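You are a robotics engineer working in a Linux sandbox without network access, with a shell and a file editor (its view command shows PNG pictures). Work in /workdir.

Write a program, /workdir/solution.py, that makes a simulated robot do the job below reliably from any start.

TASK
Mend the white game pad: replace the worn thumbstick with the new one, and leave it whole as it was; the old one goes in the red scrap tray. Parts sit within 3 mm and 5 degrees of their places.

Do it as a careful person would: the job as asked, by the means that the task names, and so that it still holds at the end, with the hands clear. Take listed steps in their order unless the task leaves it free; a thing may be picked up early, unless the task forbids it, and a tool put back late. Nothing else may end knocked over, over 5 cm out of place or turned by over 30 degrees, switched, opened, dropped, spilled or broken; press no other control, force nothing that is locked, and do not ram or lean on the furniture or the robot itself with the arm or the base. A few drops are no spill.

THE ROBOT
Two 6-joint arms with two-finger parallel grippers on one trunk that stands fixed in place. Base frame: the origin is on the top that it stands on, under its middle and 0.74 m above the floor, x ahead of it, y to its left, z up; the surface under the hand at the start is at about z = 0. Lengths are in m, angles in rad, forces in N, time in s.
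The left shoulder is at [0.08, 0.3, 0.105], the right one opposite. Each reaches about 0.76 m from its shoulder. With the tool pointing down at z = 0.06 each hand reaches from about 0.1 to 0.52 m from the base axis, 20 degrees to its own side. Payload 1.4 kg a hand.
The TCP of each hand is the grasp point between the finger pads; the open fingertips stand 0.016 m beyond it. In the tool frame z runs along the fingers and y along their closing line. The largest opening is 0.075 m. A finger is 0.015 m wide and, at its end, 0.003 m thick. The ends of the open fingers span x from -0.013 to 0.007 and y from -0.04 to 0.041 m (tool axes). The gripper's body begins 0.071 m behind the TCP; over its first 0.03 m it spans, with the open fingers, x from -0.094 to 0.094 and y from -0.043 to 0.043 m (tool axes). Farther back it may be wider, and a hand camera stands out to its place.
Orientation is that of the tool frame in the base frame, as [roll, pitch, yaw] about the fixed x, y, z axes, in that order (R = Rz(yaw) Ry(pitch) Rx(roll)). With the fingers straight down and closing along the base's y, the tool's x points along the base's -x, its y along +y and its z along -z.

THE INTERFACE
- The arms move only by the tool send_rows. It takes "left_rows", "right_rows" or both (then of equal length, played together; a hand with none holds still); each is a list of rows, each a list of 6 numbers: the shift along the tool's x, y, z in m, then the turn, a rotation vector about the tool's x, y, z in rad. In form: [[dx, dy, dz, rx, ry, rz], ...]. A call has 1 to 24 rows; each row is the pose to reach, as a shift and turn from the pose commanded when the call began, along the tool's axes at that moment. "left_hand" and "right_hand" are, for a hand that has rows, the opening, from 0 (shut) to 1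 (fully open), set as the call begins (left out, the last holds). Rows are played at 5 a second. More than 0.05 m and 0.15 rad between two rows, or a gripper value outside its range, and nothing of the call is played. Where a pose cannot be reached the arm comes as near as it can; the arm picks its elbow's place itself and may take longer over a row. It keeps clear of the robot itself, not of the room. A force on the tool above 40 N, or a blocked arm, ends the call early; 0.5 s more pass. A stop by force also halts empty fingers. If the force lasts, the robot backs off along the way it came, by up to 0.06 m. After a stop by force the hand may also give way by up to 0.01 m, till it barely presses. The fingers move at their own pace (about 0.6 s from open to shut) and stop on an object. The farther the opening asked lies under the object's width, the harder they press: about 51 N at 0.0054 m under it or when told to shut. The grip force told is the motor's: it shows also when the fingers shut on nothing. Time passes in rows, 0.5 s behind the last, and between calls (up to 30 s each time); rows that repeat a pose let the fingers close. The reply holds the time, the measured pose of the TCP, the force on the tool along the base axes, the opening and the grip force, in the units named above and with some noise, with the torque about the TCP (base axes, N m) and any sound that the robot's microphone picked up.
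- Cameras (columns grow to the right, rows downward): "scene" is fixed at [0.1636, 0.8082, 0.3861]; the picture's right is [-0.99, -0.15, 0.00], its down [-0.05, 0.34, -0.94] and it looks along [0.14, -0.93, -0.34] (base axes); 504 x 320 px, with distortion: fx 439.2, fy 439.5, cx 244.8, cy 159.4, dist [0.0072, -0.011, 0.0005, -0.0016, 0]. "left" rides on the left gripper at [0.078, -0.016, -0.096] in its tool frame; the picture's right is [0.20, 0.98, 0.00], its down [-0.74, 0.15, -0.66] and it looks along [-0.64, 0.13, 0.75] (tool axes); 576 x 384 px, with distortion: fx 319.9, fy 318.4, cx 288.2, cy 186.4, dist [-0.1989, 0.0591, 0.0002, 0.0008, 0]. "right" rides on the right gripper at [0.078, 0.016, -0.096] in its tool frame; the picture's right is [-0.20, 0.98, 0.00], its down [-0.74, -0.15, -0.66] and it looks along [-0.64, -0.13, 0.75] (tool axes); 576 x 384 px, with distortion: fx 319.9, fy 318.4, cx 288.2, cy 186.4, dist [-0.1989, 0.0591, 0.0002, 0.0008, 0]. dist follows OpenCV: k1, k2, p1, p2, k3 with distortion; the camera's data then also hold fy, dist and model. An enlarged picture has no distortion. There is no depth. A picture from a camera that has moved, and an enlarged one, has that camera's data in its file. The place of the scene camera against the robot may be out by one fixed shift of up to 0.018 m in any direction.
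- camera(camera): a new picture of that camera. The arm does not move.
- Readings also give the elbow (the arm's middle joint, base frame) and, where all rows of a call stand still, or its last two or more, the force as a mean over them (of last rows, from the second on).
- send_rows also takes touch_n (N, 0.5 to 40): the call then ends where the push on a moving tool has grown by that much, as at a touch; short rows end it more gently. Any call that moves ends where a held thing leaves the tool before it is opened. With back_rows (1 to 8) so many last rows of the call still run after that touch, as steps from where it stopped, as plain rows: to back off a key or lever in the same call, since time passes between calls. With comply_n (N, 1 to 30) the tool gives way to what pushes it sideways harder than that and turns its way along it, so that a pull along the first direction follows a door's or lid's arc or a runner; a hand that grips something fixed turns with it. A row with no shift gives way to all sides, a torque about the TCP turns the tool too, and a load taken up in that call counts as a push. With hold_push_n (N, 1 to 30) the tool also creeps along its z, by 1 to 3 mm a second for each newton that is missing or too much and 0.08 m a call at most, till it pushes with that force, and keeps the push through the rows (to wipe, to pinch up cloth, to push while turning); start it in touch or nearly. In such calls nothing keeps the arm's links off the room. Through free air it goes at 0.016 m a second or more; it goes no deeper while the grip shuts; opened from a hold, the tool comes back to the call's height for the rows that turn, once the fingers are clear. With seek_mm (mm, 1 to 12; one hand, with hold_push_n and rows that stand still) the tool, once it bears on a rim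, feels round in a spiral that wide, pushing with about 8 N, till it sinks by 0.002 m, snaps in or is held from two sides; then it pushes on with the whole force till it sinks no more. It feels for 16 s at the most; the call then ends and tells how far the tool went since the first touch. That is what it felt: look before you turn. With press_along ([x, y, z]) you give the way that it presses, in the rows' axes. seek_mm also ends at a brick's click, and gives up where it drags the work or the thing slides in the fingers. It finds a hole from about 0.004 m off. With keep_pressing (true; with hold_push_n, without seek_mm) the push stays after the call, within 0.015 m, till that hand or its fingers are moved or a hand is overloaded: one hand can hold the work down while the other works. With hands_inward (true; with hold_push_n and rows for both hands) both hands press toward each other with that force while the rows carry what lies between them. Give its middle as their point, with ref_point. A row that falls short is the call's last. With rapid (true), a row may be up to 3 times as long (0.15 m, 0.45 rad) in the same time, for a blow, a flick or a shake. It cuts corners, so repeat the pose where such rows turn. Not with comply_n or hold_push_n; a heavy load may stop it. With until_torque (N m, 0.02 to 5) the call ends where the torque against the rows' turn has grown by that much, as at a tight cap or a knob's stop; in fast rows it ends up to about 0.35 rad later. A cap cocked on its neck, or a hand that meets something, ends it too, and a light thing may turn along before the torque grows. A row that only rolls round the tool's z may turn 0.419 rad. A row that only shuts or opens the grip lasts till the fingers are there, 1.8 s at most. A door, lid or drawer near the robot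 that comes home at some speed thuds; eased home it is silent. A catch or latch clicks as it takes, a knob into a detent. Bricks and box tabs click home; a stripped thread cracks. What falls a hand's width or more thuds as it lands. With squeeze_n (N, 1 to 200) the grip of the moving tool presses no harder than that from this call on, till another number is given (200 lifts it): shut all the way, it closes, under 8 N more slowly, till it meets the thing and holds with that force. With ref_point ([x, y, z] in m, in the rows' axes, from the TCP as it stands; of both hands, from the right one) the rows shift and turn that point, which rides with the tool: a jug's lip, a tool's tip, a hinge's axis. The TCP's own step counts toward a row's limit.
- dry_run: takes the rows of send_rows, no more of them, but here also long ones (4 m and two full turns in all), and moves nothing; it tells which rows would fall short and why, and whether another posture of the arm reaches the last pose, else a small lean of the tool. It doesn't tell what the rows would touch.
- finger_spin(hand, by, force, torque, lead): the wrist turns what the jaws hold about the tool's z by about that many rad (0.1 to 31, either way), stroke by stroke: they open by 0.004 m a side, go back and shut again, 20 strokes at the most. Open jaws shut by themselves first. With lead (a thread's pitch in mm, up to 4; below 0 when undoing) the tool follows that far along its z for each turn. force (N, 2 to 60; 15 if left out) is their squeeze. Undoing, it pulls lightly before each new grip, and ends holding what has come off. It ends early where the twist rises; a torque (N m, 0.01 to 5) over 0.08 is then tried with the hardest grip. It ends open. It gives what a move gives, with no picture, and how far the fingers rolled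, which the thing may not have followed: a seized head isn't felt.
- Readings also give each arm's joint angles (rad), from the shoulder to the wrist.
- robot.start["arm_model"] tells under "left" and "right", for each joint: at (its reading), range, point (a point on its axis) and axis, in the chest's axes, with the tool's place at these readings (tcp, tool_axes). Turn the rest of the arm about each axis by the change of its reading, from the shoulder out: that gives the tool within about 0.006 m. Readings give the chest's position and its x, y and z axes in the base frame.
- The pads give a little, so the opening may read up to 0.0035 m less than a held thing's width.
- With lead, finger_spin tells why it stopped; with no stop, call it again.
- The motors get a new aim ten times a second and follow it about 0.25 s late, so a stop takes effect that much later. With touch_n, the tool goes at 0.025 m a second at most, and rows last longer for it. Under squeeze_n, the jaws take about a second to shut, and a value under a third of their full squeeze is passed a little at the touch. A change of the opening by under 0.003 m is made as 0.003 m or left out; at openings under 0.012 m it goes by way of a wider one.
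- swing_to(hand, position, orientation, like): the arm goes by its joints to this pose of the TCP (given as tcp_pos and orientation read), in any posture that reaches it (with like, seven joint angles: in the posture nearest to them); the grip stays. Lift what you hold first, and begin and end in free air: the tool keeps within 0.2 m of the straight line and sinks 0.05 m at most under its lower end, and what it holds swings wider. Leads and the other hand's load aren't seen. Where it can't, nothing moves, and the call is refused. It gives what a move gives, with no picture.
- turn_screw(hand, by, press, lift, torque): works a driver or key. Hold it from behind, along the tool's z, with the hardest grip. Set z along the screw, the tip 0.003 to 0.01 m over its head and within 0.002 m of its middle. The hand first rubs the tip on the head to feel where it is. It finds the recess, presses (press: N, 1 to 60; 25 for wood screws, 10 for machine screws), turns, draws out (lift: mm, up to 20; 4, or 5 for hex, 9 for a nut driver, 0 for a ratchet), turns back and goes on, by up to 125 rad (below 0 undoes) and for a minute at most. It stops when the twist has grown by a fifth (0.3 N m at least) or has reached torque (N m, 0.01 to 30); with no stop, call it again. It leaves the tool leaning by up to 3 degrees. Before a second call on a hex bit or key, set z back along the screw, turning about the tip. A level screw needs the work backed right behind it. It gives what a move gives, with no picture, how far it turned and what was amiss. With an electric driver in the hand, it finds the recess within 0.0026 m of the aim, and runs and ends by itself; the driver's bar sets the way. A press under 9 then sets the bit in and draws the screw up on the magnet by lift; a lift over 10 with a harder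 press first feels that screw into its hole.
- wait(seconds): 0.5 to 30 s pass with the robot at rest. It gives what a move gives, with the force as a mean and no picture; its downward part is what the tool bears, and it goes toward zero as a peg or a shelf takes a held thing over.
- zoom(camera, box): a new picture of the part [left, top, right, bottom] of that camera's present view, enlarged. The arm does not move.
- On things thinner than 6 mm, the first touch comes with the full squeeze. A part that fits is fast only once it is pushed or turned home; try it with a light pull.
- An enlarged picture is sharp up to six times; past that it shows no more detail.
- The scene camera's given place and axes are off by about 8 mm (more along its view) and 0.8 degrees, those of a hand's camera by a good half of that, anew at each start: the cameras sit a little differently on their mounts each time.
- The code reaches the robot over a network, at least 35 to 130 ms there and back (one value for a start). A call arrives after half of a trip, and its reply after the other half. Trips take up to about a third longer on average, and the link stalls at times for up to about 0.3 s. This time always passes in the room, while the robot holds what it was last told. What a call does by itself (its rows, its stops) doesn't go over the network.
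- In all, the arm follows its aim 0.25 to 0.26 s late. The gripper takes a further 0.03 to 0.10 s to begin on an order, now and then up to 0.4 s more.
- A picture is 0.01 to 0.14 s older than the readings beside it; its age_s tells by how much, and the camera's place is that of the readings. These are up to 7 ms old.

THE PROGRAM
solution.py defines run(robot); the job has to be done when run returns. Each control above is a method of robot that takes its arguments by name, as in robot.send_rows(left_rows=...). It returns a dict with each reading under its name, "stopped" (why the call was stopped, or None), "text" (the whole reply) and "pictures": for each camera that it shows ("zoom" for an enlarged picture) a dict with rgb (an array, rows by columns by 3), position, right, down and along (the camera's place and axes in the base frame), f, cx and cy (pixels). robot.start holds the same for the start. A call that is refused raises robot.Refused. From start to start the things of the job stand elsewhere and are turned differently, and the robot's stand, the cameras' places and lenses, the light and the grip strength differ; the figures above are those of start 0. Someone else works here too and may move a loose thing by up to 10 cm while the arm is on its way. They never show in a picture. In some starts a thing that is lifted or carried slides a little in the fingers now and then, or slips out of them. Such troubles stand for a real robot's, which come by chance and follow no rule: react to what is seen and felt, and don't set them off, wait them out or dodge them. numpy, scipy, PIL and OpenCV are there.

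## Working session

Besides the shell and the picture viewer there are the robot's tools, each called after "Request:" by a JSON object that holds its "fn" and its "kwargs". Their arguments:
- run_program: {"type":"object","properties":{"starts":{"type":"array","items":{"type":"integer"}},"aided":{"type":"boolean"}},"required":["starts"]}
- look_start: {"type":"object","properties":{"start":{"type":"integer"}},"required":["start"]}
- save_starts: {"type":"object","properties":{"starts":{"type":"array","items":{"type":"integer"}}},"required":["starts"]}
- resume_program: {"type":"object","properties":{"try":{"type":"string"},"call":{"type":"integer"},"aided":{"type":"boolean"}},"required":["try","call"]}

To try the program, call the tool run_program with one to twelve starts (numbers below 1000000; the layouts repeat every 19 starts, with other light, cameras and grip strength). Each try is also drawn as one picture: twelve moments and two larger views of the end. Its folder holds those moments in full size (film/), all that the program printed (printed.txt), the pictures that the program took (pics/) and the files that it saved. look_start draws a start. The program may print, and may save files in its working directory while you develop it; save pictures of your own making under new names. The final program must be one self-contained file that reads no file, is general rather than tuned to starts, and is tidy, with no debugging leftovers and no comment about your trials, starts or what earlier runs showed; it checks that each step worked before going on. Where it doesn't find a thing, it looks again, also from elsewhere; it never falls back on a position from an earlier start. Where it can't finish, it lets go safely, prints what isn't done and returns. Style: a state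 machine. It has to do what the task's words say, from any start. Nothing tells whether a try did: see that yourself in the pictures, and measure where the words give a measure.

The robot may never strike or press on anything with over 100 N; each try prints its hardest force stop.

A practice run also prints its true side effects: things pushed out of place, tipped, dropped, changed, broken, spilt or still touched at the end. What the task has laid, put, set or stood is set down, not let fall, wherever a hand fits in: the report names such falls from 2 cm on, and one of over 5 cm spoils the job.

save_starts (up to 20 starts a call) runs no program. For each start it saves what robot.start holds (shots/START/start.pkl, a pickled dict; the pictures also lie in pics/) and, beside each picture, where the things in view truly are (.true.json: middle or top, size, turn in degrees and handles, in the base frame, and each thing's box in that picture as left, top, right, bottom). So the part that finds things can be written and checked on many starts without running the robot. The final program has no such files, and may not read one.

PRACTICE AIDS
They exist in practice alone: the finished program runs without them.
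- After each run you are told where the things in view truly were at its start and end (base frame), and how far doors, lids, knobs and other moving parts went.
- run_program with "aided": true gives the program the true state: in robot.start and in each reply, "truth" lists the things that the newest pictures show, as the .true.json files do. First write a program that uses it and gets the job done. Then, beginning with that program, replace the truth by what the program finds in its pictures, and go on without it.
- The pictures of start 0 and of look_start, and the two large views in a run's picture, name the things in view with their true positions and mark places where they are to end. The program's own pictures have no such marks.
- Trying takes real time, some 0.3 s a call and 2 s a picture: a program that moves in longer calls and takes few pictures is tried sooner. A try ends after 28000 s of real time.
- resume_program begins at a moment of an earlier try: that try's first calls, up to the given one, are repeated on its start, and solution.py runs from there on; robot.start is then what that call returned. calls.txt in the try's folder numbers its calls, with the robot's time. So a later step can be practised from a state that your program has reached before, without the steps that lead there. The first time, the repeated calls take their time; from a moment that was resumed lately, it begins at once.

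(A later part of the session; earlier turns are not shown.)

Request:
{"fn": "run_program", "kwargs": {"starts": [114,115,116,117,118,119,120,121,122,123,124,125], "aided": false}}

```text
start 114: the program ran to its end; ended at 970 s after 572 calls; force stops 0; side effects: none; picture: runs/080_start114/film.png
truly, at the start (base frame, m): game pad body middle [0.262, 0.23, 0.029], turned -82.0 degrees; thumbstick middle [0.281, 0.206, 0.041], turned -82.0 degrees; stick bracket middle [0.282, 0.233, 0.029], turned -82.0 degrees; face plate middle [0.285, 0.233, 0.033], turned -82.0 degrees; direction cross middle [0.287, 0.285, 0.051], turned -82.0 degrees; button disc middle [0.301, 0.184, 0.052], turned -82.0 degrees; worn thumbstick middle [0.274, 0.258, 0.041], turned -82.0 degrees; red scrap tray middle [0.305, -0.14, 0.019], turned -90.0 degrees; beige work mat middle [0.305, 0.115, 0.003], turned -90.0 degrees; game pad leaflet middle [0.589, 0.149, 0.133], turned -93.0 degrees; white usb plug middle [0.424, 0.6, 0.006], turned 180.0 degrees; blue usb plug middle [0.461, 0.6, 0.006], turned -180.0 degrees; blue usb plug middle [0.499, 0.6, 0.006], turned 180.0 degrees
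truly, at the end (base frame, m): game pad body middle [0.262, 0.221, 0.029], turned -82.0 degrees; thumbstick middle [0.274, 0.249, 0.041], turned -82.0 degrees; thumbstick middle [0.281, 0.197, 0.041], turned -83.0 degrees; stick bracket middle [0.281, 0.224, 0.029], turned -83.0 degrees; face plate middle [0.284, 0.224, 0.033], turned -83.0 degrees; direction cross middle [0.286, 0.276, 0.051], turned -82.0 degrees; button disc middle [0.3, 0.175, 0.052], turned -83.0 degrees; red scrap tray middle [0.305, -0.14, 0.019], turned -90.0 degrees; beige work mat middle [0.305, 0.115, 0.003], turned -90.0 degrees; game pad leaflet middle [0.589, 0.149, 0.133], turned -93.0 degrees; white usb plug middle [0.424, 0.6, 0.006], turned 180.0 degrees; blue usb plug middle [0.461, 0.6, 0.006], turned -180.0 degrees; blue usb plug middle [0.499, 0.6, 0.006], turned 180.0 degrees; blue usb lead middle [0.48, 0.722, 0.003]
Done: new thumbstick aside
Done: game pad to the work place
Done: direction cross aside
Done: button disc aside
Done: face plate aside
Done: lock cap aside
Done: stick bracket aside
Done: sound thumbstick checked
Done: worn thumbstick into the tray
Done: new thumbstick onto its seat
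Done: sound thumbstick checked
Done: stick bracket onto its seat
Done: sound thumbstick checked
Done: new thumbstick checked
Done: lock cap onto its seat
Done: face plate onto its seat
Done: direction cross onto its seat
Done: button disc onto its seat
Done: game pad back to its place
The game pad is mended.

start 115: the program ran to its end; ended at 948 s after 597 calls; force stops 0; side effects: none; picture: runs/080_start115/film.png
truly, at the start (base frame, m): game pad body middle [0.312, 0.154, 0.029], turned -68.0 degrees; thumbstick middle [0.336, 0.136, 0.041], turned -68.0 degrees; face plate middle [0.333, 0.162, 0.033], turned -68.0 degrees; direction cross middle [0.322, 0.213, 0.051], turned -68.0 degrees; button disc middle [0.36, 0.119, 0.052], turned -68.0 degrees; worn thumbstick middle [0.317, 0.184, 0.041], turned -68.0 degrees; red scrap tray top [0.355, -0.24, 0.01], turned -90.0 degrees; red scrap tray middle [0.355, -0.24, 0.019], turned -90.0 degrees; black video plug middle [0.399, 0.5, 0.006], turned 180.0 degrees; black video plug middle [0.361, 0.5, 0.006], turned -180.0 degrees; white usb plug middle [0.436, 0.5, 0.006], turned -180.0 degrees; yellow network plug middle [0.324, 0.498, 0.007], turned 180.0 degrees; white usb plug middle [0.474, 0.5, 0.006], turned 180.0 degrees; yellow network plug middle [0.286, 0.498, 0.007], turned -180.0 degrees; blue usb plug middle [0.511, 0.5, 0.006], turned -180.0 degrees; green audio plug middle [0.249, 0.498, 0.006], turned 180.0 degrees
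truly, at the end (base frame, m): game pad body middle [0.307, 0.155, 0.029], turned -70.0 degrees; thumbstick middle [0.313, 0.184, 0.041], turned -70.0 degrees; thumbstick middle [0.331, 0.135, 0.041], turned -70.0 degrees; stick bracket middle [0.326, 0.161, 0.029], turned -70.0 degrees; face plate middle [0.328, 0.163, 0.033], turned -70.0 degrees; direction cross middle [0.319, 0.214, 0.051], turned -69.0 degrees; button disc middle [0.354, 0.118, 0.052], turned -70.0 degrees; worn thumbstick middle [0.356, -0.241, 0.031], turned 0.0 degrees; red scrap tray top [0.355, -0.24, 0.01], turned -90.0 degrees; red scrap tray middle [0.355, -0.24, 0.019], turned -90.0 degrees; yellow network plug middle [0.324, 0.498, 0.007], turned 180.0 degrees; black video plug middle [0.361, 0.5, 0.006], turned -180.0 degrees; yellow network plug middle [0.286, 0.498, 0.007], turned -180.0 degrees; black video plug middle [0.399, 0.5, 0.006], turned 180.0 degrees; green audio plug middle [0.249, 0.498, 0.006], turned 180.0 degrees; white usb plug middle [0.436, 0.5, 0.006], turned -180.0 degrees
Done: new thumbstick aside
Done: game pad to the work place
Done: direction cross aside
Done: button disc aside
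Done: face plate aside
Done: lock cap aside
Done: stick bracket aside
Done: sound thumbstick checked
Done: worn thumbstick into the tray
Done: new thumbstick onto its seat
Done: sound thumbstick checked
Done: stick bracket onto its seat
Done: sound thumbstick checked
Done: new thumbstick checked
Done: lock cap onto its seat
Done: face plate onto its seat
Done: direction cross onto its seat
Done: button disc onto its seat
Done: game pad back to its place
The game pad is mended.

start 116: the program ran to its end; ended at 1013 s after 615 calls; force stops 0; side effects: none; picture: runs/080_start116/film.png
truly, at the start (base frame, m): game pad body middle [0.354, 0.169, 0.029], turned -81.0 degrees; thumbstick middle [0.225, -0.095, 0.027], turned -90.0 degrees; thumbstick middle [0.373, 0.146, 0.041], turned -81.0 degrees; stick bracket middle [0.374, 0.172, 0.029], turned -81.0 degrees; face plate middle [0.376, 0.172, 0.033], turned -81.0 degrees; direction cross middle [0.377, 0.224, 0.051], turned -81.0 degrees; worn thumbstick middle [0.365, 0.197, 0.041], turned -81.0 degrees; red scrap tray middle [0.305, -0.19, 0.019], turned -90.0 degrees; beige work mat middle [0.305, 0.065, 0.003], turned -90.0 degrees; white usb plug middle [0.386, 0.55, 0.006], turned -180.0 degrees; white usb plug middle [0.424, 0.55, 0.006], turned 180.0 degrees; black video plug middle [0.349, 0.55, 0.006], turned 180.0 degrees; blue usb plug middle [0.461, 0.55, 0.006], turned -180.0 degrees; black video plug middle [0.311, 0.55, 0.006], turned -180.0 degrees; blue usb plug middle [0.499, 0.55, 0.006], turned 180.0 degrees; yellow network plug middle [0.274, 0.548, 0.007], turned 180.0 degrees
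truly, at the end (base frame, m): game pad body middle [0.346, 0.172, 0.029], turned -82.0 degrees; thumbstick middle [0.358, 0.199, 0.041], turned -82.0 degrees; thumbstick middle [0.366, 0.148, 0.041], turned -82.0 degrees; stick bracket middle [0.366, 0.175, 0.029], turned -81.0 degrees; face plate middle [0.369, 0.175, 0.033], turned -82.0 degrees; direction cross middle [0.37, 0.227, 0.051], turned -82.0 degrees; button disc middle [0.385, 0.126, 0.052], turned -82.0 degrees; worn thumbstick middle [0.306, -0.191, 0.031], turned 1.0 degrees; red scrap tray top [0.305, -0.19, 0.01], turned -90.0 degrees; red scrap tray middle [0.305, -0.19, 0.019], turned -90.0 degrees; black video plug middle [0.311, 0.55, 0.006], turned -180.0 degrees; black video plug middle [0.349, 0.55, 0.006], turned 180.0 degrees; yellow network plug middle [0.274, 0.548, 0.007], turned 180.0 degrees; white usb plug middle [0.386, 0.55, 0.006], turned -180.0 degrees; yellow network plug middle [0.236, 0.548, 0.007], turned -180.0 degrees; white usb plug middle [0.424, 0.55, 0.006], turned 180.0 degrees
Done: new thumbstick aside
Done: game pad to the work place
Done: direction cross aside
Done: button disc aside
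Done: face plate aside
Done: lock cap aside
Done: stick bracket aside
Done: sound thumbstick checked
Done: worn thumbstick into the tray
Done: new thumbstick onto its seat
Done: sound thumbstick checked
Done: stick bracket onto its seat
Done: sound thumbstick checked
Done: new thumbstick checked
Done: lock cap onto its seat
Done: face plate onto its seat
Done: direction cross onto its seat
Done: button disc onto its seat
Done: game pad back to its place
The game pad is mended.

start 117: the program ran to its end; ended at 925 s after 576 calls; force stops 0; side effects: none; picture: runs/080_start117/film.png
truly, at the start (base frame, m): game pad body middle [0.301, 0.108, 0.029], turned -103.0 degrees; thumbstick middle [0.275, -0.145, 0.027], turned -90.0 degrees; thumbstick middle [0.311, 0.079, 0.041], turned -103.0 degrees; face plate middle [0.323, 0.103, 0.033], turned -103.0 degrees; direction cross middle [0.343, 0.15, 0.051], turned -103.0 degrees; button disc middle [0.321, 0.051, 0.052], turned -103.0 degrees; worn thumbstick middle [0.322, 0.13, 0.041], turned -103.0 degrees; red scrap tray top [0.355, -0.24, 0.01], turned -90.0 degrees; red scrap tray middle [0.355, -0.24, 0.019], turned -90.0 degrees; black video plug middle [0.399, 0.5, 0.006], turned 180.0 degrees; black video plug middle [0.361, 0.5, 0.006], turned -180.0 degrees; white usb plug middle [0.436, 0.5, 0.006], turned -180.0 degrees; yellow network plug middle [0.324, 0.498, 0.007], turned 180.0 degrees; white usb plug middle [0.474, 0.5, 0.006], turned 180.0 degrees; yellow network plug middle [0.286, 0.498, 0.007], turned -180.0 degrees; blue usb plug middle [0.511, 0.5, 0.006], turned -180.0 degrees
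truly, at the end (base frame, m): game pad body middle [0.298, 0.104, 0.029], turned -102.0 degrees; thumbstick middle [0.319, 0.126, 0.041], turned -102.0 degrees; thumbstick middle [0.308, 0.075, 0.041], turned -102.0 degrees; stick bracket middle [0.318, 0.1, 0.029], turned -102.0 degrees; face plate middle [0.32, 0.1, 0.033], turned -102.0 degrees; direction cross middle [0.34, 0.148, 0.051], turned -102.0 degrees; button disc middle [0.318, 0.048, 0.052], turned -103.0 degrees; worn thumbstick middle [0.353, -0.239, 0.031], turned 0.0 degrees; red scrap tray top [0.355, -0.24, 0.01], turned -90.0 degrees; red scrap tray middle [0.355, -0.24, 0.019], turned -90.0 degrees; yellow network plug middle [0.324, 0.498, 0.007], turned 180.0 degrees; black video plug middle [0.361, 0.5, 0.006], turned -180.0 degrees; black video plug middle [0.399, 0.5, 0.006], turned 180.0 degrees; green audio plug middle [0.249, 0.498, 0.006], turned 180.0 degrees; white usb plug middle [0.436, 0.5, 0.006], turned -180.0 degrees; white usb plug middle [0.474, 0.5, 0.006], turned 180.0 degrees
Done: new thumbstick aside
Done: game pad to the work place
Done: direction cross aside
Done: button disc aside
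Done: face plate aside
Done: lock cap aside
Done: stick bracket aside
Done: sound thumbstick checked
Done: worn thumbstick into the tray
Done: new thumbstick onto its seat
Done: sound thumbstick checked
Done: stick bracket onto its seat
Done: sound thumbstick checked
Done: new thumbstick checked
Done: lock cap onto its seat
Done: face plate onto its seat
Done: direction cross onto its seat
Done: button disc onto its seat
Done: game pad back to its place
The game pad is mended.

start 118: the program ran to its end; ended at 924 s after 587 calls; force stops 0; side effects: none; picture: runs/080_start118/film.png
truly, at the start (base frame, m): game pad body middle [0.404, 0.133, 0.029], turned -43.0 degrees; thumbstick middle [0.275, -0.145, 0.027], turned -90.0 degrees; thumbstick middle [0.433, 0.127, 0.041], turned -43.0 degrees; stick bracket middle [0.417, 0.148, 0.029], turned -43.0 degrees; face plate middle [0.419, 0.15, 0.033], turned -43.0 degrees; direction cross middle [0.387, 0.191, 0.051], turned -43.0 degrees; button disc middle [0.463, 0.122, 0.052], turned -43.0 degrees; worn thumbstick middle [0.395, 0.162, 0.041], turned -43.0 degrees; red scrap tray top [0.355, -0.24, 0.01], turned -90.0 degrees; red scrap tray middle [0.355, -0.24, 0.019], turned -90.0 degrees; black video plug middle [0.399, 0.5, 0.006], turned 180.0 degrees; black video plug middle [0.361, 0.5, 0.006], turned -180.0 degrees; white usb plug middle [0.436, 0.5, 0.006], turned -180.0 degrees; yellow network plug middle [0.324, 0.498, 0.007], turned 180.0 degrees; white usb plug middle [0.474, 0.5, 0.006], turned 180.0 degrees; blue usb plug middle [0.511, 0.5, 0.006], turned -180.0 degrees
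truly, at the end (base frame, m): game pad body middle [0.404, 0.129, 0.029], turned -43.0 degrees; thumbstick middle [0.396, 0.158, 0.041], turned -43.0 degrees; thumbstick middle [0.434, 0.123, 0.041], turned -43.0 degrees; stick bracket middle [0.417, 0.144, 0.029], turned -43.0 degrees; face plate middle [0.419, 0.146, 0.033], turned -43.0 degrees; direction cross middle [0.388, 0.187, 0.051], turned -42.0 degrees; button disc middle [0.463, 0.118, 0.052], turned -43.0 degrees; worn thumbstick middle [0.35, -0.239, 0.031], turned -94.0 degrees; red scrap tray top [0.355, -0.24, 0.01], turned -90.0 degrees; red scrap tray middle [0.355, -0.24, 0.019], turned -90.0 degrees; yellow network plug middle [0.324, 0.498, 0.007], turned 180.0 degrees; black video plug middle [0.361, 0.5, 0.006], turned -180.0 degrees; yellow network plug middle [0.286, 0.498, 0.007], turned -180.0 degrees; black video plug middle [0.399, 0.5, 0.006], turned 180.0 degrees; green audio plug middle [0.249, 0.498, 0.006], turned 180.0 degrees; white usb plug middle [0.436, 0.5, 0.006], turned -180.0 degrees
Done: new thumbstick aside
Done: game pad to the work place
Done: direction cross aside
Done: button disc aside
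Done: face plate aside
Done: lock cap aside
Done: stick bracket aside
Done: sound thumbstick checked
Done: worn thumbstick into the tray
Done: new thumbstick onto its seat
Done: sound thumbstick checked
Done: stick bracket onto its seat
Done: sound thumbstick checked
Done: new thumbstick checked
Done: lock cap onto its seat
Done: face plate onto its seat
Done: direction cross onto its seat
Done: button disc onto its seat
Done: game pad back to its place
The game pad is mended.

start 119: the program ran to its end; ended at 868 s after 555 calls; force stops 0; side effects: none; picture: runs/080_start119/film.png
truly, at the start (base frame, m): game pad body middle [0.387, 0.072, 0.029], turned -92.0 degrees; thumbstick middle [0.402, 0.046, 0.041], turned -92.0 degrees; stick bracket middle [0.407, 0.072, 0.029], turned -92.0 degrees; face plate middle [0.41, 0.072, 0.033], turned -92.0 degrees; direction cross middle [0.42, 0.122, 0.051], turned -92.0 degrees; button disc middle [0.417, 0.02, 0.052], turned -92.0 degrees; worn thumbstick middle [0.403, 0.098, 0.041], turned -92.0 degrees; red scrap tray middle [0.355, -0.14, 0.019], turned -90.0 degrees; beige work mat middle [0.355, 0.115, 0.003], turned -90.0 degrees; game pad leaflet middle [0.683, 0.144, 0.133], turned -87.0 degrees; white usb plug middle [0.436, 0.6, 0.006], turned -180.0 degrees; white usb plug middle [0.474, 0.6, 0.006], turned 180.0 degrees; blue usb plug middle [0.511, 0.6, 0.006], turned -180.0 degrees; blue usb plug middle [0.549, 0.6, 0.006], turned 180.0 degrees
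truly, at the end (base frame, m): game pad body middle [0.385, 0.073, 0.029], turned -93.0 degrees; thumbstick middle [0.402, 0.098, 0.041], turned -92.0 degrees; thumbstick middle [0.399, 0.046, 0.041], turned -93.0 degrees; stick bracket middle [0.405, 0.071, 0.029], turned -92.0 degrees; face plate middle [0.407, 0.072, 0.033], turned -92.0 degrees; direction cross middle [0.418, 0.122, 0.051], turned -92.0 degrees; button disc middle [0.414, 0.02, 0.052], turned -93.0 degrees; worn thumbstick middle [0.359, -0.142, 0.031], turned 0.0 degrees; red scrap tray top [0.356, -0.139, 0.01], turned -90.0 degrees; red scrap tray middle [0.356, -0.139, 0.019], turned -90.0 degrees; beige work mat middle [0.356, 0.116, 0.003], turned -90.0 degrees; white usb plug middle [0.436, 0.6, 0.006], turned -180.0 degrees; white usb plug middle [0.474, 0.6, 0.006], turned 180.0 degrees; blue usb plug middle [0.511, 0.6, 0.006], turned -180.0 degrees; blue usb plug middle [0.549, 0.6, 0.006], turned 180.0 degrees; game pad leaflet middle [0.683, 0.144, 0.133], turned -87.0 degrees
Done: new thumbstick aside
Done: game pad to the work place
Done: direction cross aside
Done: button disc aside
Done: face plate aside
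Done: lock cap aside
Done: stick bracket aside
Done: sound thumbstick checked
Done: worn thumbstick into the tray
Done: new thumbstick onto its seat
Done: sound thumbstick checked
Done: stick bracket onto its seat
Done: sound thumbstick checked
Done: new thumbstick checked
Done: lock cap onto its seat
Done: face plate onto its seat
Done: direction cross onto its seat
Done: button disc onto its seat
Done: game pad back to its place
The game pad is mended.

start 120: the program ran to its end; ended at 842 s after 536 calls; force stops 0; side effects: none; picture: runs/080_start120/film.png
truly, at the start (base frame, m): game pad body middle [0.256, 0.154, 0.029], turned -94.0 degrees; thumbstick middle [0.225, -0.095, 0.027], turned -90.0 degrees; thumbstick middle [0.27, 0.127, 0.041], turned -94.0 degrees; face plate middle [0.279, 0.152, 0.033], turned -94.0 degrees; direction cross middle [0.291, 0.203, 0.051], turned -94.0 degrees; button disc middle [0.285, 0.101, 0.052], turned -94.0 degrees; worn thumbstick middle [0.274, 0.179, 0.041], turned -94.0 degrees; red scrap tray middle [0.305, -0.19, 0.019], turned -90.0 degrees; game pad leaflet middle [0.592, 0.118, 0.133], turned -93.0 degrees; beige work mat middle [0.305, 0.065, 0.003], turned -90.0 degrees; white usb plug middle [0.386, 0.55, 0.006], turned -180.0 degrees; white usb plug middle [0.424, 0.55, 0.006], turned 180.0 degrees; black video plug middle [0.349, 0.55, 0.006], turned 180.0 degrees; blue usb plug middle [0.461, 0.55, 0.006], turned -180.0 degrees; blue usb plug middle [0.499, 0.55, 0.006], turned 180.0 degrees; white usb lead middle [0.405, 0.671, 0.003]
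truly, at the end (base frame, m): game pad body middle [0.256, 0.152, 0.029], turned -94.0 degrees; thumbstick middle [0.274, 0.178, 0.041], turned -94.0 degrees; thumbstick middle [0.27, 0.125, 0.041], turned -94.0 degrees; stick bracket middle [0.276, 0.151, 0.029], turned -94.0 degrees; face plate middle [0.278, 0.151, 0.033], turned -94.0 degrees; direction cross middle [0.291, 0.201, 0.051], turned -94.0 degrees; button disc middle [0.284, 0.099, 0.052], turned -94.0 degrees; worn thumbstick middle [0.29, -0.187, 0.031], turned 2.0 degrees; red scrap tray top [0.305, -0.19, 0.01], turned -90.0 degrees; red scrap tray middle [0.305, -0.19, 0.019], turned -90.0 degrees; black video plug middle [0.349, 0.55, 0.006], turned 180.0 degrees; white usb plug middle [0.386, 0.55, 0.006], turned -180.0 degrees; white usb plug middle [0.424, 0.55, 0.006], turned 180.0 degrees; blue usb plug middle [0.461, 0.55, 0.006], turned -180.0 degrees; beige work mat middle [0.305, 0.065, 0.003], turned -90.0 degrees; blue usb plug middle [0.499, 0.55, 0.006], turned 180.0 degrees
Done: new thumbstick aside
Done: game pad to the work place
Done: direction cross aside
Done: button disc aside
Done: face plate aside
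Done: lock cap aside
Done: stick bracket aside
Done: sound thumbstick checked
Done: worn thumbstick into the tray
Done: new thumbstick onto its seat
Done: sound thumbstick checked
Done: stick bracket onto its seat
Done: sound thumbstick checked
Done: new thumbstick checked
Done: lock cap onto its seat
Done: face plate onto its seat
Done: direction cross onto its seat
Done: button disc onto its seat
Done: game pad back to its place
The game pad is mended.

start 121: the program ran to its end; ended at 2429 s after 909 calls; force stops 0; side effects: none; picture: runs/080_start121/film.png
truly, at the start (base frame, m): game pad body middle [0.312, 0.186, 0.029], turned -42.0 degrees; thumbstick middle [0.225, -0.095, 0.027], turned -90.0 degrees; thumbstick middle [0.342, 0.18, 0.041], turned -42.0 degrees; face plate middle [0.327, 0.203, 0.033], turned -42.0 degrees; direction cross middle [0.295, 0.243, 0.051], turned -42.0 degrees; button disc middle [0.371, 0.175, 0.052], turned -42.0 degrees; worn thumbstick middle [0.303, 0.215, 0.041], turned -42.0 degrees; red scrap tray middle [0.305, -0.19, 0.019], turned -90.0 degrees; beige work mat middle [0.305, 0.065, 0.003], turned -90.0 degrees; white usb plug middle [0.386, 0.55, 0.006], turned -180.0 degrees; white usb plug middle [0.424, 0.55, 0.006], turned 180.0 degrees; black video plug middle [0.349, 0.55, 0.006], turned 180.0 degrees; blue usb plug middle [0.461, 0.55, 0.006], turned -180.0 degrees; black video plug middle [0.311, 0.55, 0.006], turned -180.0 degrees; blue usb plug middle [0.499, 0.55, 0.006], turned 180.0 degrees; yellow network plug middle [0.274, 0.548, 0.007], turned 180.0 degrees
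truly, at the end (base frame, m): game pad body middle [0.308, 0.054, 0.029], turned -36.0 degrees; thumbstick middle [0.31, 0.072, 0.031], turned -126.0 degrees; thumbstick middle [0.348, 0.044, 0.032], turned 144.0 degrees; stick bracket middle [0.377, 0.294, 0.01], turned -35.0 degrees; lock cap middle [0.271, 0.304, 0.011], turned -35.0 degrees; face plate middle [0.362, 0.191, 0.019], turned -35.0 degrees; direction cross middle [0.251, 0.186, 0.011], turned -34.0 degrees; button disc middle [0.271, 0.248, 0.011], turned -35.0 degrees; worn thumbstick middle [0.303, -0.192, 0.031], turned -92.0 degrees; red scrap tray middle [0.305, -0.19, 0.019], turned -90.0 degrees; black video plug middle [0.311, 0.55, 0.006], turned -180.0 degrees; black video plug middle [0.349, 0.55, 0.006], turned 180.0 degrees; yellow network plug middle [0.274, 0.548, 0.007], turned 180.0 degrees; white usb plug middle [0.386, 0.55, 0.006], turned -180.0 degrees; yellow network plug middle [0.236, 0.548, 0.007], turned -180.0 degrees; white usb plug middle [0.424, 0.55, 0.006], turned 180.0 degrees
Done: new thumbstick aside
Done: game pad to the work place
Done: direction cross aside
Done: button disc aside
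Done: face plate aside
Done: lock cap aside
Done: stick bracket aside
Done: sound thumbstick checked
Done: worn thumbstick into the tray
Done: new thumbstick onto its seat
Done: sound thumbstick checked
Trouble in state 'fit': the stick bracket does not line up with its seat
Done: stick bracket aside
Trouble in state 'review': the sound thumbstick is not on its seat
Trouble in state 'drag': the fingers cannot get at the sound thumbstick
Trouble in state 'drag': the fingers cannot get at the sound thumbstick
Trouble in state 'drag': the fingers cannot get at the sound thumbstick
Trouble in state 'drag': the fingers cannot get at the sound thumbstick
Trouble in state 'drag': the fingers cannot get at the sound thumbstick
Not done: sound thumbstick aside
Not done: sound thumbstick onto its seat
Not done: sound thumbstick checked
Not done: new thumbstick checked
Not done: stick bracket onto its seat
Not done: sound thumbstick checked
Not done: new thumbstick checked
Not done: lock cap onto its seat
Not done: face plate onto its seat
Not done: direction cross onto its seat
Not done: button disc onto its seat
Not done: game pad back to its place

start 122: the program ran to its end; ended at 936 s after 578 calls; force stops 0; side effects: none; picture: runs/080_start122/film.png
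truly, at the start (base frame, m): game pad body middle [0.313, 0.152, 0.029], turned -109.0 degrees; thumbstick middle [0.275, -0.145, 0.027], turned -90.0 degrees; thumbstick middle [0.32, 0.123, 0.041], turned -109.0 degrees; face plate middle [0.335, 0.145, 0.033], turned -109.0 degrees; direction cross middle [0.36, 0.19, 0.051], turned -109.0 degrees; worn thumbstick middle [0.336, 0.172, 0.041], turned -109.0 degrees; red scrap tray top [0.355, -0.24, 0.01], turned -90.0 degrees; red scrap tray middle [0.355, -0.24, 0.019], turned -90.0 degrees; black video plug middle [0.399, 0.5, 0.006], turned 180.0 degrees; black video plug middle [0.361, 0.5, 0.006], turned -180.0 degrees; white usb plug middle [0.436, 0.5, 0.006], turned -180.0 degrees; yellow network plug middle [0.324, 0.498, 0.007], turned 180.0 degrees; white usb plug middle [0.474, 0.5, 0.006], turned 180.0 degrees; yellow network plug middle [0.286, 0.498, 0.007], turned -180.0 degrees; blue usb plug middle [0.511, 0.5, 0.006], turned -180.0 degrees; green audio plug middle [0.249, 0.498, 0.006], turned 180.0 degrees
truly, at the end (base frame, m): game pad body middle [0.312, 0.149, 0.029], turned -108.0 degrees; thumbstick middle [0.335, 0.168, 0.041], turned -108.0 degrees; thumbstick middle [0.318, 0.119, 0.041], turned -108.0 degrees; stick bracket middle [0.331, 0.142, 0.029], turned -108.0 degrees; face plate middle [0.333, 0.142, 0.033], turned -108.0 degrees; direction cross middle [0.358, 0.187, 0.051], turned -108.0 degrees; button disc middle [0.326, 0.09, 0.052], turned -108.0 degrees; worn thumbstick middle [0.353, -0.239, 0.031], turned -1.0 degrees; red scrap tray top [0.355, -0.239, 0.01], turned -90.0 degrees; red scrap tray middle [0.355, -0.239, 0.019], turned -90.0 degrees; yellow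 network plug middle [0.324, 0.498, 0.007], turned 180.0 degrees; black video plug middle [0.361, 0.5, 0.006], turned -180.0 degrees; yellow network plug middle [0.286, 0.498, 0.007], turned -180.0 degrees; black video plug middle [0.399, 0.5, 0.006], turned 180.0 degrees; green audio plug middle [0.249, 0.498, 0.006], turned 180.0 degrees; white usb plug middle [0.436, 0.5, 0.006], turned -180.0 degrees
Done: new thumbstick aside
Done: game pad to the work place
Done: direction cross aside
Done: button disc aside
Done: face plate aside
Done: lock cap aside
Done: stick bracket aside
Done: sound thumbstick checked
Done: worn thumbstick into the tray
Done: new thumbstick onto its seat
Done: sound thumbstick checked
Done: stick bracket onto its seat
Done: sound thumbstick checked
Done: new thumbstick checked
Done: lock cap onto its seat
Done: face plate onto its seat
Done: direction cross onto its seat
Done: button disc onto its seat
Done: game pad back to its place
The game pad is mended.

start 123: the program ran to its end; ended at 971 s after 581 calls; force stops 0; side effects: none; picture: runs/080_start123/film.png
truly, at the start (base frame, m): game pad body middle [0.405, 0.182, 0.029], turned -75.0 degrees; thumbstick middle [0.427, 0.161, 0.041], turned -75.0 degrees; stick bracket middle [0.425, 0.187, 0.029], turned -75.0 degrees; face plate middle [0.427, 0.188, 0.033], turned -75.0 degrees; direction cross middle [0.423, 0.239, 0.051], turned -75.0 degrees; button disc middle [0.449, 0.141, 0.052], turned -75.0 degrees; worn thumbstick middle [0.414, 0.211, 0.041], turned -75.0 degrees; red scrap tray middle [0.355, -0.14, 0.019], turned -90.0 degrees; beige work mat middle [0.355, 0.115, 0.003], turned -90.0 degrees; black video plug middle [0.399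, 0.6, 0.006], turned 180.0 degrees; black video plug middle [0.361, 0.6, 0.006], turned -180.0 degrees; white usb plug middle [0.436, 0.6, 0.006], turned -180.0 degrees; yellow network plug middle [0.324, 0.598, 0.007], turned 180.0 degrees; white usb plug middle [0.474, 0.6, 0.006], turned 180.0 degrees; game pad leaflet middle [0.668, 0.087, 0.133], turned -91.0 degrees; yellow network plug middle [0.286, 0.598, 0.007], turned -180.0 degrees
truly, at the end (base frame, m): game pad body middle [0.398, 0.18, 0.029], turned -76.0 degrees; thumbstick middle [0.407, 0.209, 0.041], turned -76.0 degrees; thumbstick middle [0.42, 0.159, 0.041], turned -76.0 degrees; stick bracket middle [0.418, 0.185, 0.029], turned -75.0 degrees; face plate middle [0.421, 0.186, 0.034], turned -76.0 degrees; direction cross middle [0.416, 0.238, 0.051], turned -75.0 degrees; button disc middle [0.441, 0.139, 0.052], turned -76.0 degrees; worn thumbstick middle [0.356, -0.14, 0.031], turned 0.0 degrees; red scrap tray top [0.355, -0.14, 0.01], turned -90.0 degrees; red scrap tray middle [0.355, -0.14, 0.019], turned -90.0 degrees; beige work mat middle [0.355, 0.115, 0.003], turned -90.0 degrees; yellow network plug middle [0.324, 0.598, 0.007], turned 180.0 degrees; yellow network plug middle [0.286, 0.598, 0.007], turned -180.0 degrees; black video plug middle [0.361, 0.6, 0.006], turned -180.0 degrees; black video plug middle [0.399, 0.6, 0.006], turned 180.0 degrees; white usb plug middle [0.436, 0.6, 0.006], turned -180.0 degrees
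Done: new thumbstick aside
Done: game pad to the work place
Done: direction cross aside
Done: button disc aside
Done: face plate aside
Done: lock cap aside
Done: stick bracket aside
Done: sound thumbstick checked
Done: worn thumbstick into the tray
Done: new thumbstick onto its seat
Done: sound thumbstick checked
Done: stick bracket onto its seat
Done: sound thumbstick checked
Done: new thumbstick checked
Done: lock cap onto its seat
Done: face plate onto its seat
Done: direction cross onto its seat
Done: button disc onto its seat
Done: game pad back to its place
The game pad is mended.

start 124: the program ran to its end; ended at 818 s after 528 calls; force stops 0; side effects: none; picture: runs/080_start124/film.png
truly, at the start (base frame, m): game pad body middle [0.342, 0.184, 0.029], turned -136.0 degrees; thumbstick middle [0.275, -0.095, 0.027], turned -90.0 degrees; thumbstick middle [0.335, 0.155, 0.041], turned -136.0 degrees; stick bracket middle [0.356, 0.17, 0.029], turned -136.0 degrees; face plate middle [0.358, 0.168, 0.033], turned -136.0 degrees; direction cross middle [0.401, 0.197, 0.051], turned -136.0 degrees; button disc middle [0.328, 0.126, 0.052], turned -136.0 degrees; worn thumbstick middle [0.372, 0.191, 0.041], turned -136.0 degrees; red scrap tray top [0.355, -0.19, 0.01], turned -90.0 degrees; red scrap tray middle [0.355, -0.19, 0.019], turned -90.0 degrees; beige work mat middle [0.355, 0.065, 0.003], turned -90.0 degrees; black video plug middle [0.399, 0.55, 0.006], turned 180.0 degrees; white usb plug middle [0.436, 0.55, 0.006], turned -180.0 degrees; black video plug middle [0.361, 0.55, 0.006], turned -180.0 degrees; yellow network plug middle [0.324, 0.548, 0.007], turned 180.0 degrees; white usb plug middle [0.474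, 0.55, 0.006], turned 180.0 degrees
truly, at the end (base frame, m): game pad body middle [0.341, 0.184, 0.029], turned -135.0 degrees; thumbstick middle [0.37, 0.191, 0.041], turned 135.0 degrees; thumbstick middle [0.334, 0.154, 0.041], turned -135.0 degrees; stick bracket middle [0.355, 0.169, 0.029], turned -135.0 degrees; face plate middle [0.357, 0.168, 0.033], turned -135.0 degrees; direction cross middle [0.399, 0.197, 0.051], turned -135.0 degrees; button disc middle [0.328, 0.125, 0.052], turned -135.0 degrees; worn thumbstick middle [0.354, -0.192, 0.031], turned 0.0 degrees; red scrap tray top [0.355, -0.19, 0.01], turned -90.0 degrees; red scrap tray middle [0.355, -0.19, 0.019], turned -90.0 degrees; yellow network plug middle [0.324, 0.548, 0.007], turned 180.0 degrees; black video plug middle [0.361, 0.55, 0.006], turned -180.0 degrees; yellow network plug middle [0.286, 0.548, 0.007], turned -180.0 degrees; black video plug middle [0.399, 0.55, 0.006], turned 180.0 degrees; white usb plug middle [0.436, 0.55, 0.006], turned -180.0 degrees; white usb plug middle [0.474, 0.55, 0.006], turned 180.0 degrees
Done: new thumbstick aside
Done: game pad to the work place
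Done: direction cross aside
Done: button disc aside
Done: face plate aside
Done: lock cap aside
Done: stick bracket aside
Done: sound thumbstick checked
Done: worn thumbstick into the tray
Done: new thumbstick onto its seat
Done: sound thumbstick checked
Done: stick bracket onto its seat
Done: sound thumbstick checked
Done: new thumbstick checked
Done: lock cap onto its seat
Done: face plate onto its seat
Done: direction cross onto its seat
Done: button disc onto its seat
Done: game pad back to its place
The game pad is mended.

start 125: the program ran to its end; ended at 881 s after 561 calls; force stops 0; side effects: none; picture: runs/080_start125/film.png
truly, at the start (base frame, m): game pad body middle [0.426, 0.082, 0.029], turned -94.0 degrees; thumbstick middle [0.334, -0.024, 0.027], turned -94.0 degrees; thumbstick middle [0.439, 0.054, 0.041], turned -94.0 degrees; stick bracket middle [0.446, 0.08, 0.029], turned -94.0 degrees; face plate middle [0.448, 0.08, 0.033], turned -94.0 degrees; direction cross middle [0.461, 0.13, 0.051], turned -94.0 degrees; button disc middle [0.453, 0.028, 0.052], turned -94.0 degrees; worn thumbstick middle [0.443, 0.106, 0.041], turned -94.0 degrees; red scrap tray top [0.355, -0.14, 0.01], turned -90.0 degrees; red scrap tray middle [0.355, -0.14, 0.019], turned -90.0 degrees; beige work mat middle [0.355, 0.115, 0.003], turned -90.0 degrees; black video plug middle [0.399, 0.6, 0.006], turned 180.0 degrees; white usb plug middle [0.436, 0.6, 0.006], turned -180.0 degrees; game pad leaflet middle [0.665, 0.093, 0.133], turned -79.0 degrees; white usb plug middle [0.474, 0.6, 0.006], turned 180.0 degrees; blue usb plug middle [0.511, 0.6, 0.006], turned -180.0 degrees
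truly, at the end (base frame, m): game pad body middle [0.422, 0.078, 0.029], turned -95.0 degrees; thumbstick middle [0.44, 0.102, 0.041], turned -95.0 degrees; thumbstick middle [0.436, 0.05, 0.041], turned -95.0 degrees; stick bracket middle [0.442, 0.076, 0.029], turned -95.0 degrees; face plate middle [0.445, 0.076, 0.033], turned -95.0 degrees; direction cross middle [0.458, 0.126, 0.051], turned -94.0 degrees; button disc middle [0.45, 0.025, 0.052], turned -94.0 degrees; worn thumbstick middle [0.355, -0.14, 0.031], turned 1.0 degrees; red scrap tray top [0.355, -0.14, 0.01], turned -90.0 degrees; red scrap tray middle [0.355, -0.14, 0.019], turned -90.0 degrees; beige work mat middle [0.355, 0.115, 0.003], turned -90.0 degrees; black video plug middle [0.399, 0.6, 0.006], turned 180.0 degrees; white usb plug middle [0.436, 0.6, 0.006], turned -180.0 degrees; white usb plug middle [0.474, 0.6, 0.006], turned 180.0 degrees; blue usb plug middle [0.511, 0.6, 0.006], turned -180.0 degrees; blue usb plug middle [0.549, 0.6, 0.006], turned 180.0 degrees
Done: new thumbstick aside
Done: game pad to the work place
Done: direction cross aside
Done: button disc aside
Done: face plate aside
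Done: lock cap aside
Done: stick bracket aside
Done: sound thumbstick checked
Done: worn thumbstick into the tray
Done: new thumbstick onto its seat
Done: sound thumbstick checked
Done: stick bracket onto its seat
Done: sound thumbstick checked
Done: new thumbstick checked
Done: lock cap onto its seat
Done: face plate onto its seat
Done: direction cross onto its seat
Done: button disc onto its seat
Done: game pad back to its place
The game pad is mended.
```

View /workdir/runs/080_start121/film.png

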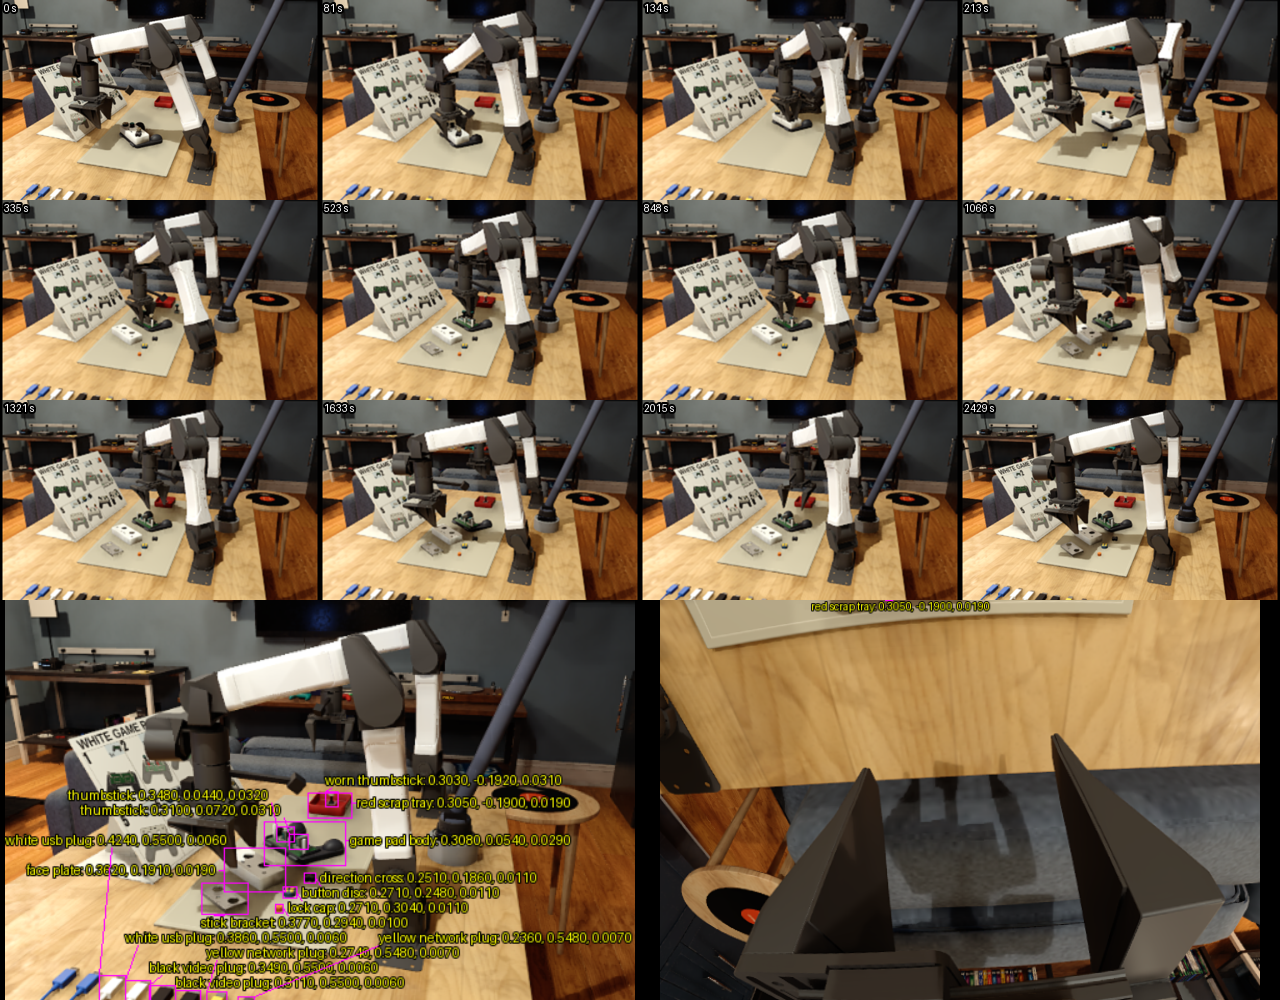

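View /workdir/runs/080_start114/film.png

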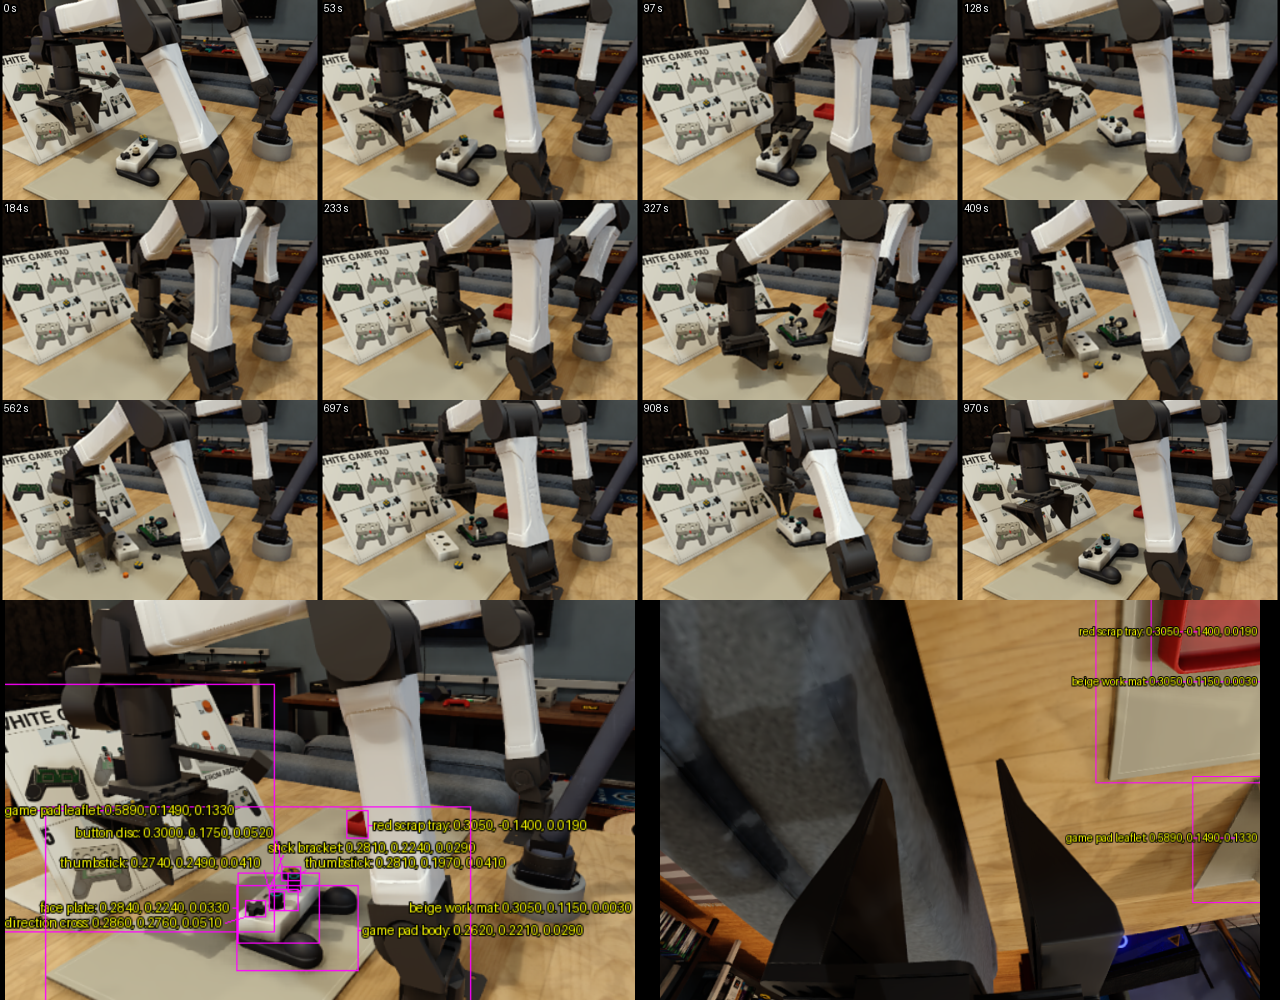

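```bash
cd /workdir && ls runs/080_start121 && ls runs/080_start121/pics | wc -l && head -5 runs/080_start121/calls.txt | cut -c1-300; ls runs/080_start121/pics | head -5
```

```text
calls.txt
film
film.png
pics
printed.txt
solution.py
906
1 0.8 s swing_to
2 0.9 s zoom
3 2.1 s swing_to
4 2.2 s zoom
5 4.9 s send_rows
000_left.json
000_left.png
000_right.json
000_right.png
000_scene.json
```

```bash
cd /workdir && awk '$2>500 && $2<900 && $4=="zoom"{printf "%s(%s) ",$1,$2}' runs/080_start121/calls.txt; echo; ls runs/080_start121/pics | sed -n 300,312p; cat dev/mont.py; awk '$2>400 && $2<520 && $4=="zoom"{printf "%s(%s) ",$1,$2}' runs/080_start114/calls.txt
```

```text
283(507.5) 284(507.7) 285(508.0) 288(515.0) 289(515.3) 295(528.9) 296(529.0) 298(531.2) 299(531.5) 304(537.9) 305(538.4) 308(542.3) 309(542.7) 311(547.1) 313(553.7) 315(556.9) 317(559.8) 322(569.7) 323(569.9) 324(573.3) 338(608.6) 339(608.9) 341(612.9) 342(613.1) 344(617.4) 345(617.6) 356(644.8) 357(645.0) 359(648.9) 360(649.1) 376(689.4) 377(690.3) 379(693.4) 380(693.6) 399(741.6) 400(741.8) 402(744.9) 403(745.5) 429(812.1) 430(812.3) 433(817.7) 434(817.9) 442(829.0) 443(829.2) 444(829.8) 445(830.3) 454(851.0) 455(851.2) 463(861.8) 464(862.0) 465(863.0) 466(863.4) 470(871.0) 471(871.2) 478(880.6) 479(880.8) 480(881.6) 481(882.1) 483(883.9) 484(884.1) 486(886.6) 487(886.8) 490(893.1) 
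520_zoom.png
527_zoom.json
527_zoom.png
528_zoom.json
528_zoom.png
529_zoom.json
529_zoom.png
530_zoom.json
530_zoom.png
532_zoom.json
532_zoom.png
533_zoom.json
533_zoom.png
import sys
from PIL import Image, ImageDraw
def mont(files,out,cols=3,scale=1.0,label=True):
    ims=[Image.open(f).convert('RGB') for f in files]
    if scale!=1: ims=[m.resize((int(m.width*scale),int(m.height*scale)),Image.LANCZOS) for m in ims]
    w=max(m.width for m in ims);h=max(m.height for m in ims)
    W=Image.new('RGB',(w*min(cols,len(ims)),h*((len(ims)+cols-1)//cols)))
    for i,m in enumerate(ims):
        W.paste(m,(w*(i%cols),h*(i//cols)))
        if label:
            d=ImageDraw.Draw(W); t=files[i].split('/')[-1][:-4]
            d.rectangle([w*(i%cols),h*(i//cols),w*(i%cols)+6*len(t)+4,h*(i//cols)+12],fill=(0,0,0))
            d.text((w*(i%cols)+2,h*(i//cols)),t,fill=(255,255,0))
    W.save(out)
if __name__=='__main__':
    mont(sys.argv[4:],sys.argv[1],int(sys.argv[2]),float(sys.argv[3]))
216(402.2) 217(402.4) 220(409.0) 227(418.8) 230(425.2) 231(425.6) 235(437.8) 236(441.7) 238(445.1) 240(448.1) 243(451.9) 244(452.2) 246(454.6) 247(454.9) 251(462.4) 252(462.7) 260(477.5) 264(489.4) 266(495.7) 271(505.4) 272(505.6) 273(506.0) 
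```

```bash
cd /workdir && D=runs/080_start121/pics; python3 dev/mont.py dev/m.png 3 0.75 $D/{313,315,317,322,323,324,338,339,341,344,345,356}_zoom.png; D=runs/080_start114/pics; python3 dev/mont.py dev/m2.png 2 0.75 $D/{260,264}_zoom.png; sed -n 318,346p runs/080_start121/calls.txt | tr '\n' ';'
```

```text
318 560.7 s send_rows;319 563.5 s send_rows;320 565.4 s send_rows;321 569.5 s send_rows;322 569.7 s zoom;323 569.9 s zoom;324 573.3 s zoom;325 576.6 s send_rows;326 579.4 s send_rows;327 582.1 s send_rows;328 584.8 s send_rows;329 587.2 s send_rows;330 589.9 s send_rows;331 592.5 s send_rows;332 595.2 s send_rows;333 597.9 s send_rows;334 600.5 s send_rows;335 603.2 s send_rows;336 605.9 s send_rows;337 608.5 s send_rows;338 608.6 s zoom;339 608.9 s zoom;340 612.8 s send_rows;341 612.9 s zoom;342 613.1 s zoom;343 617.3 s send_rows;344 617.4 s zoom;345 617.6 s zoom;346 620.6 s send_rows;Traceback (most recent call last):
  File "/workdir/dev/mont.py", line 16, in <module>
    mont(sys.argv[4:],sys.argv[1],int(sys.argv[2]),float(sys.argv[3]))
    ~~~~^^^^^^^^^^^^^^^^^^^^^^^^^^^^^^^^^^^^^^^^^^^^^^^^^^^^^^^^^^^^^^
  File "/workdir/dev/mont.py", line 4, in mont
    ims=[Image.open(f).convert('RGB') for f in files]
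         ~~~~~~~~~~^^^
    fp = builtins.open(filename, "rb")
FileNotFoundError: [Errno 2] No such file or directory: 'runs/080_start121/pics/313_zoom.png'
Traceback (most recent call last):
  File "/workdir/dev/mont.py", line 16, in <module>
    mont(sys.argv[4:],sys.argv[1],int(sys.argv[2]),float(sys.argv[3]))
    ~~~~^^^^^^^^^^^^^^^^^^^^^^^^^^^^^^^^^^^^^^^^^^^^^^^^^^^^^^^^^^^^^^
  File "/workdir/dev/mont.py", line 4, in mont
    ims=[Image.open(f).convert('RGB') for f in files]
         ~~~~~~~~~~^^^
FileNotFoundError: [Errno 2] No such file or directory: 'runs/080_start114/pics/260_zoom.png'
```

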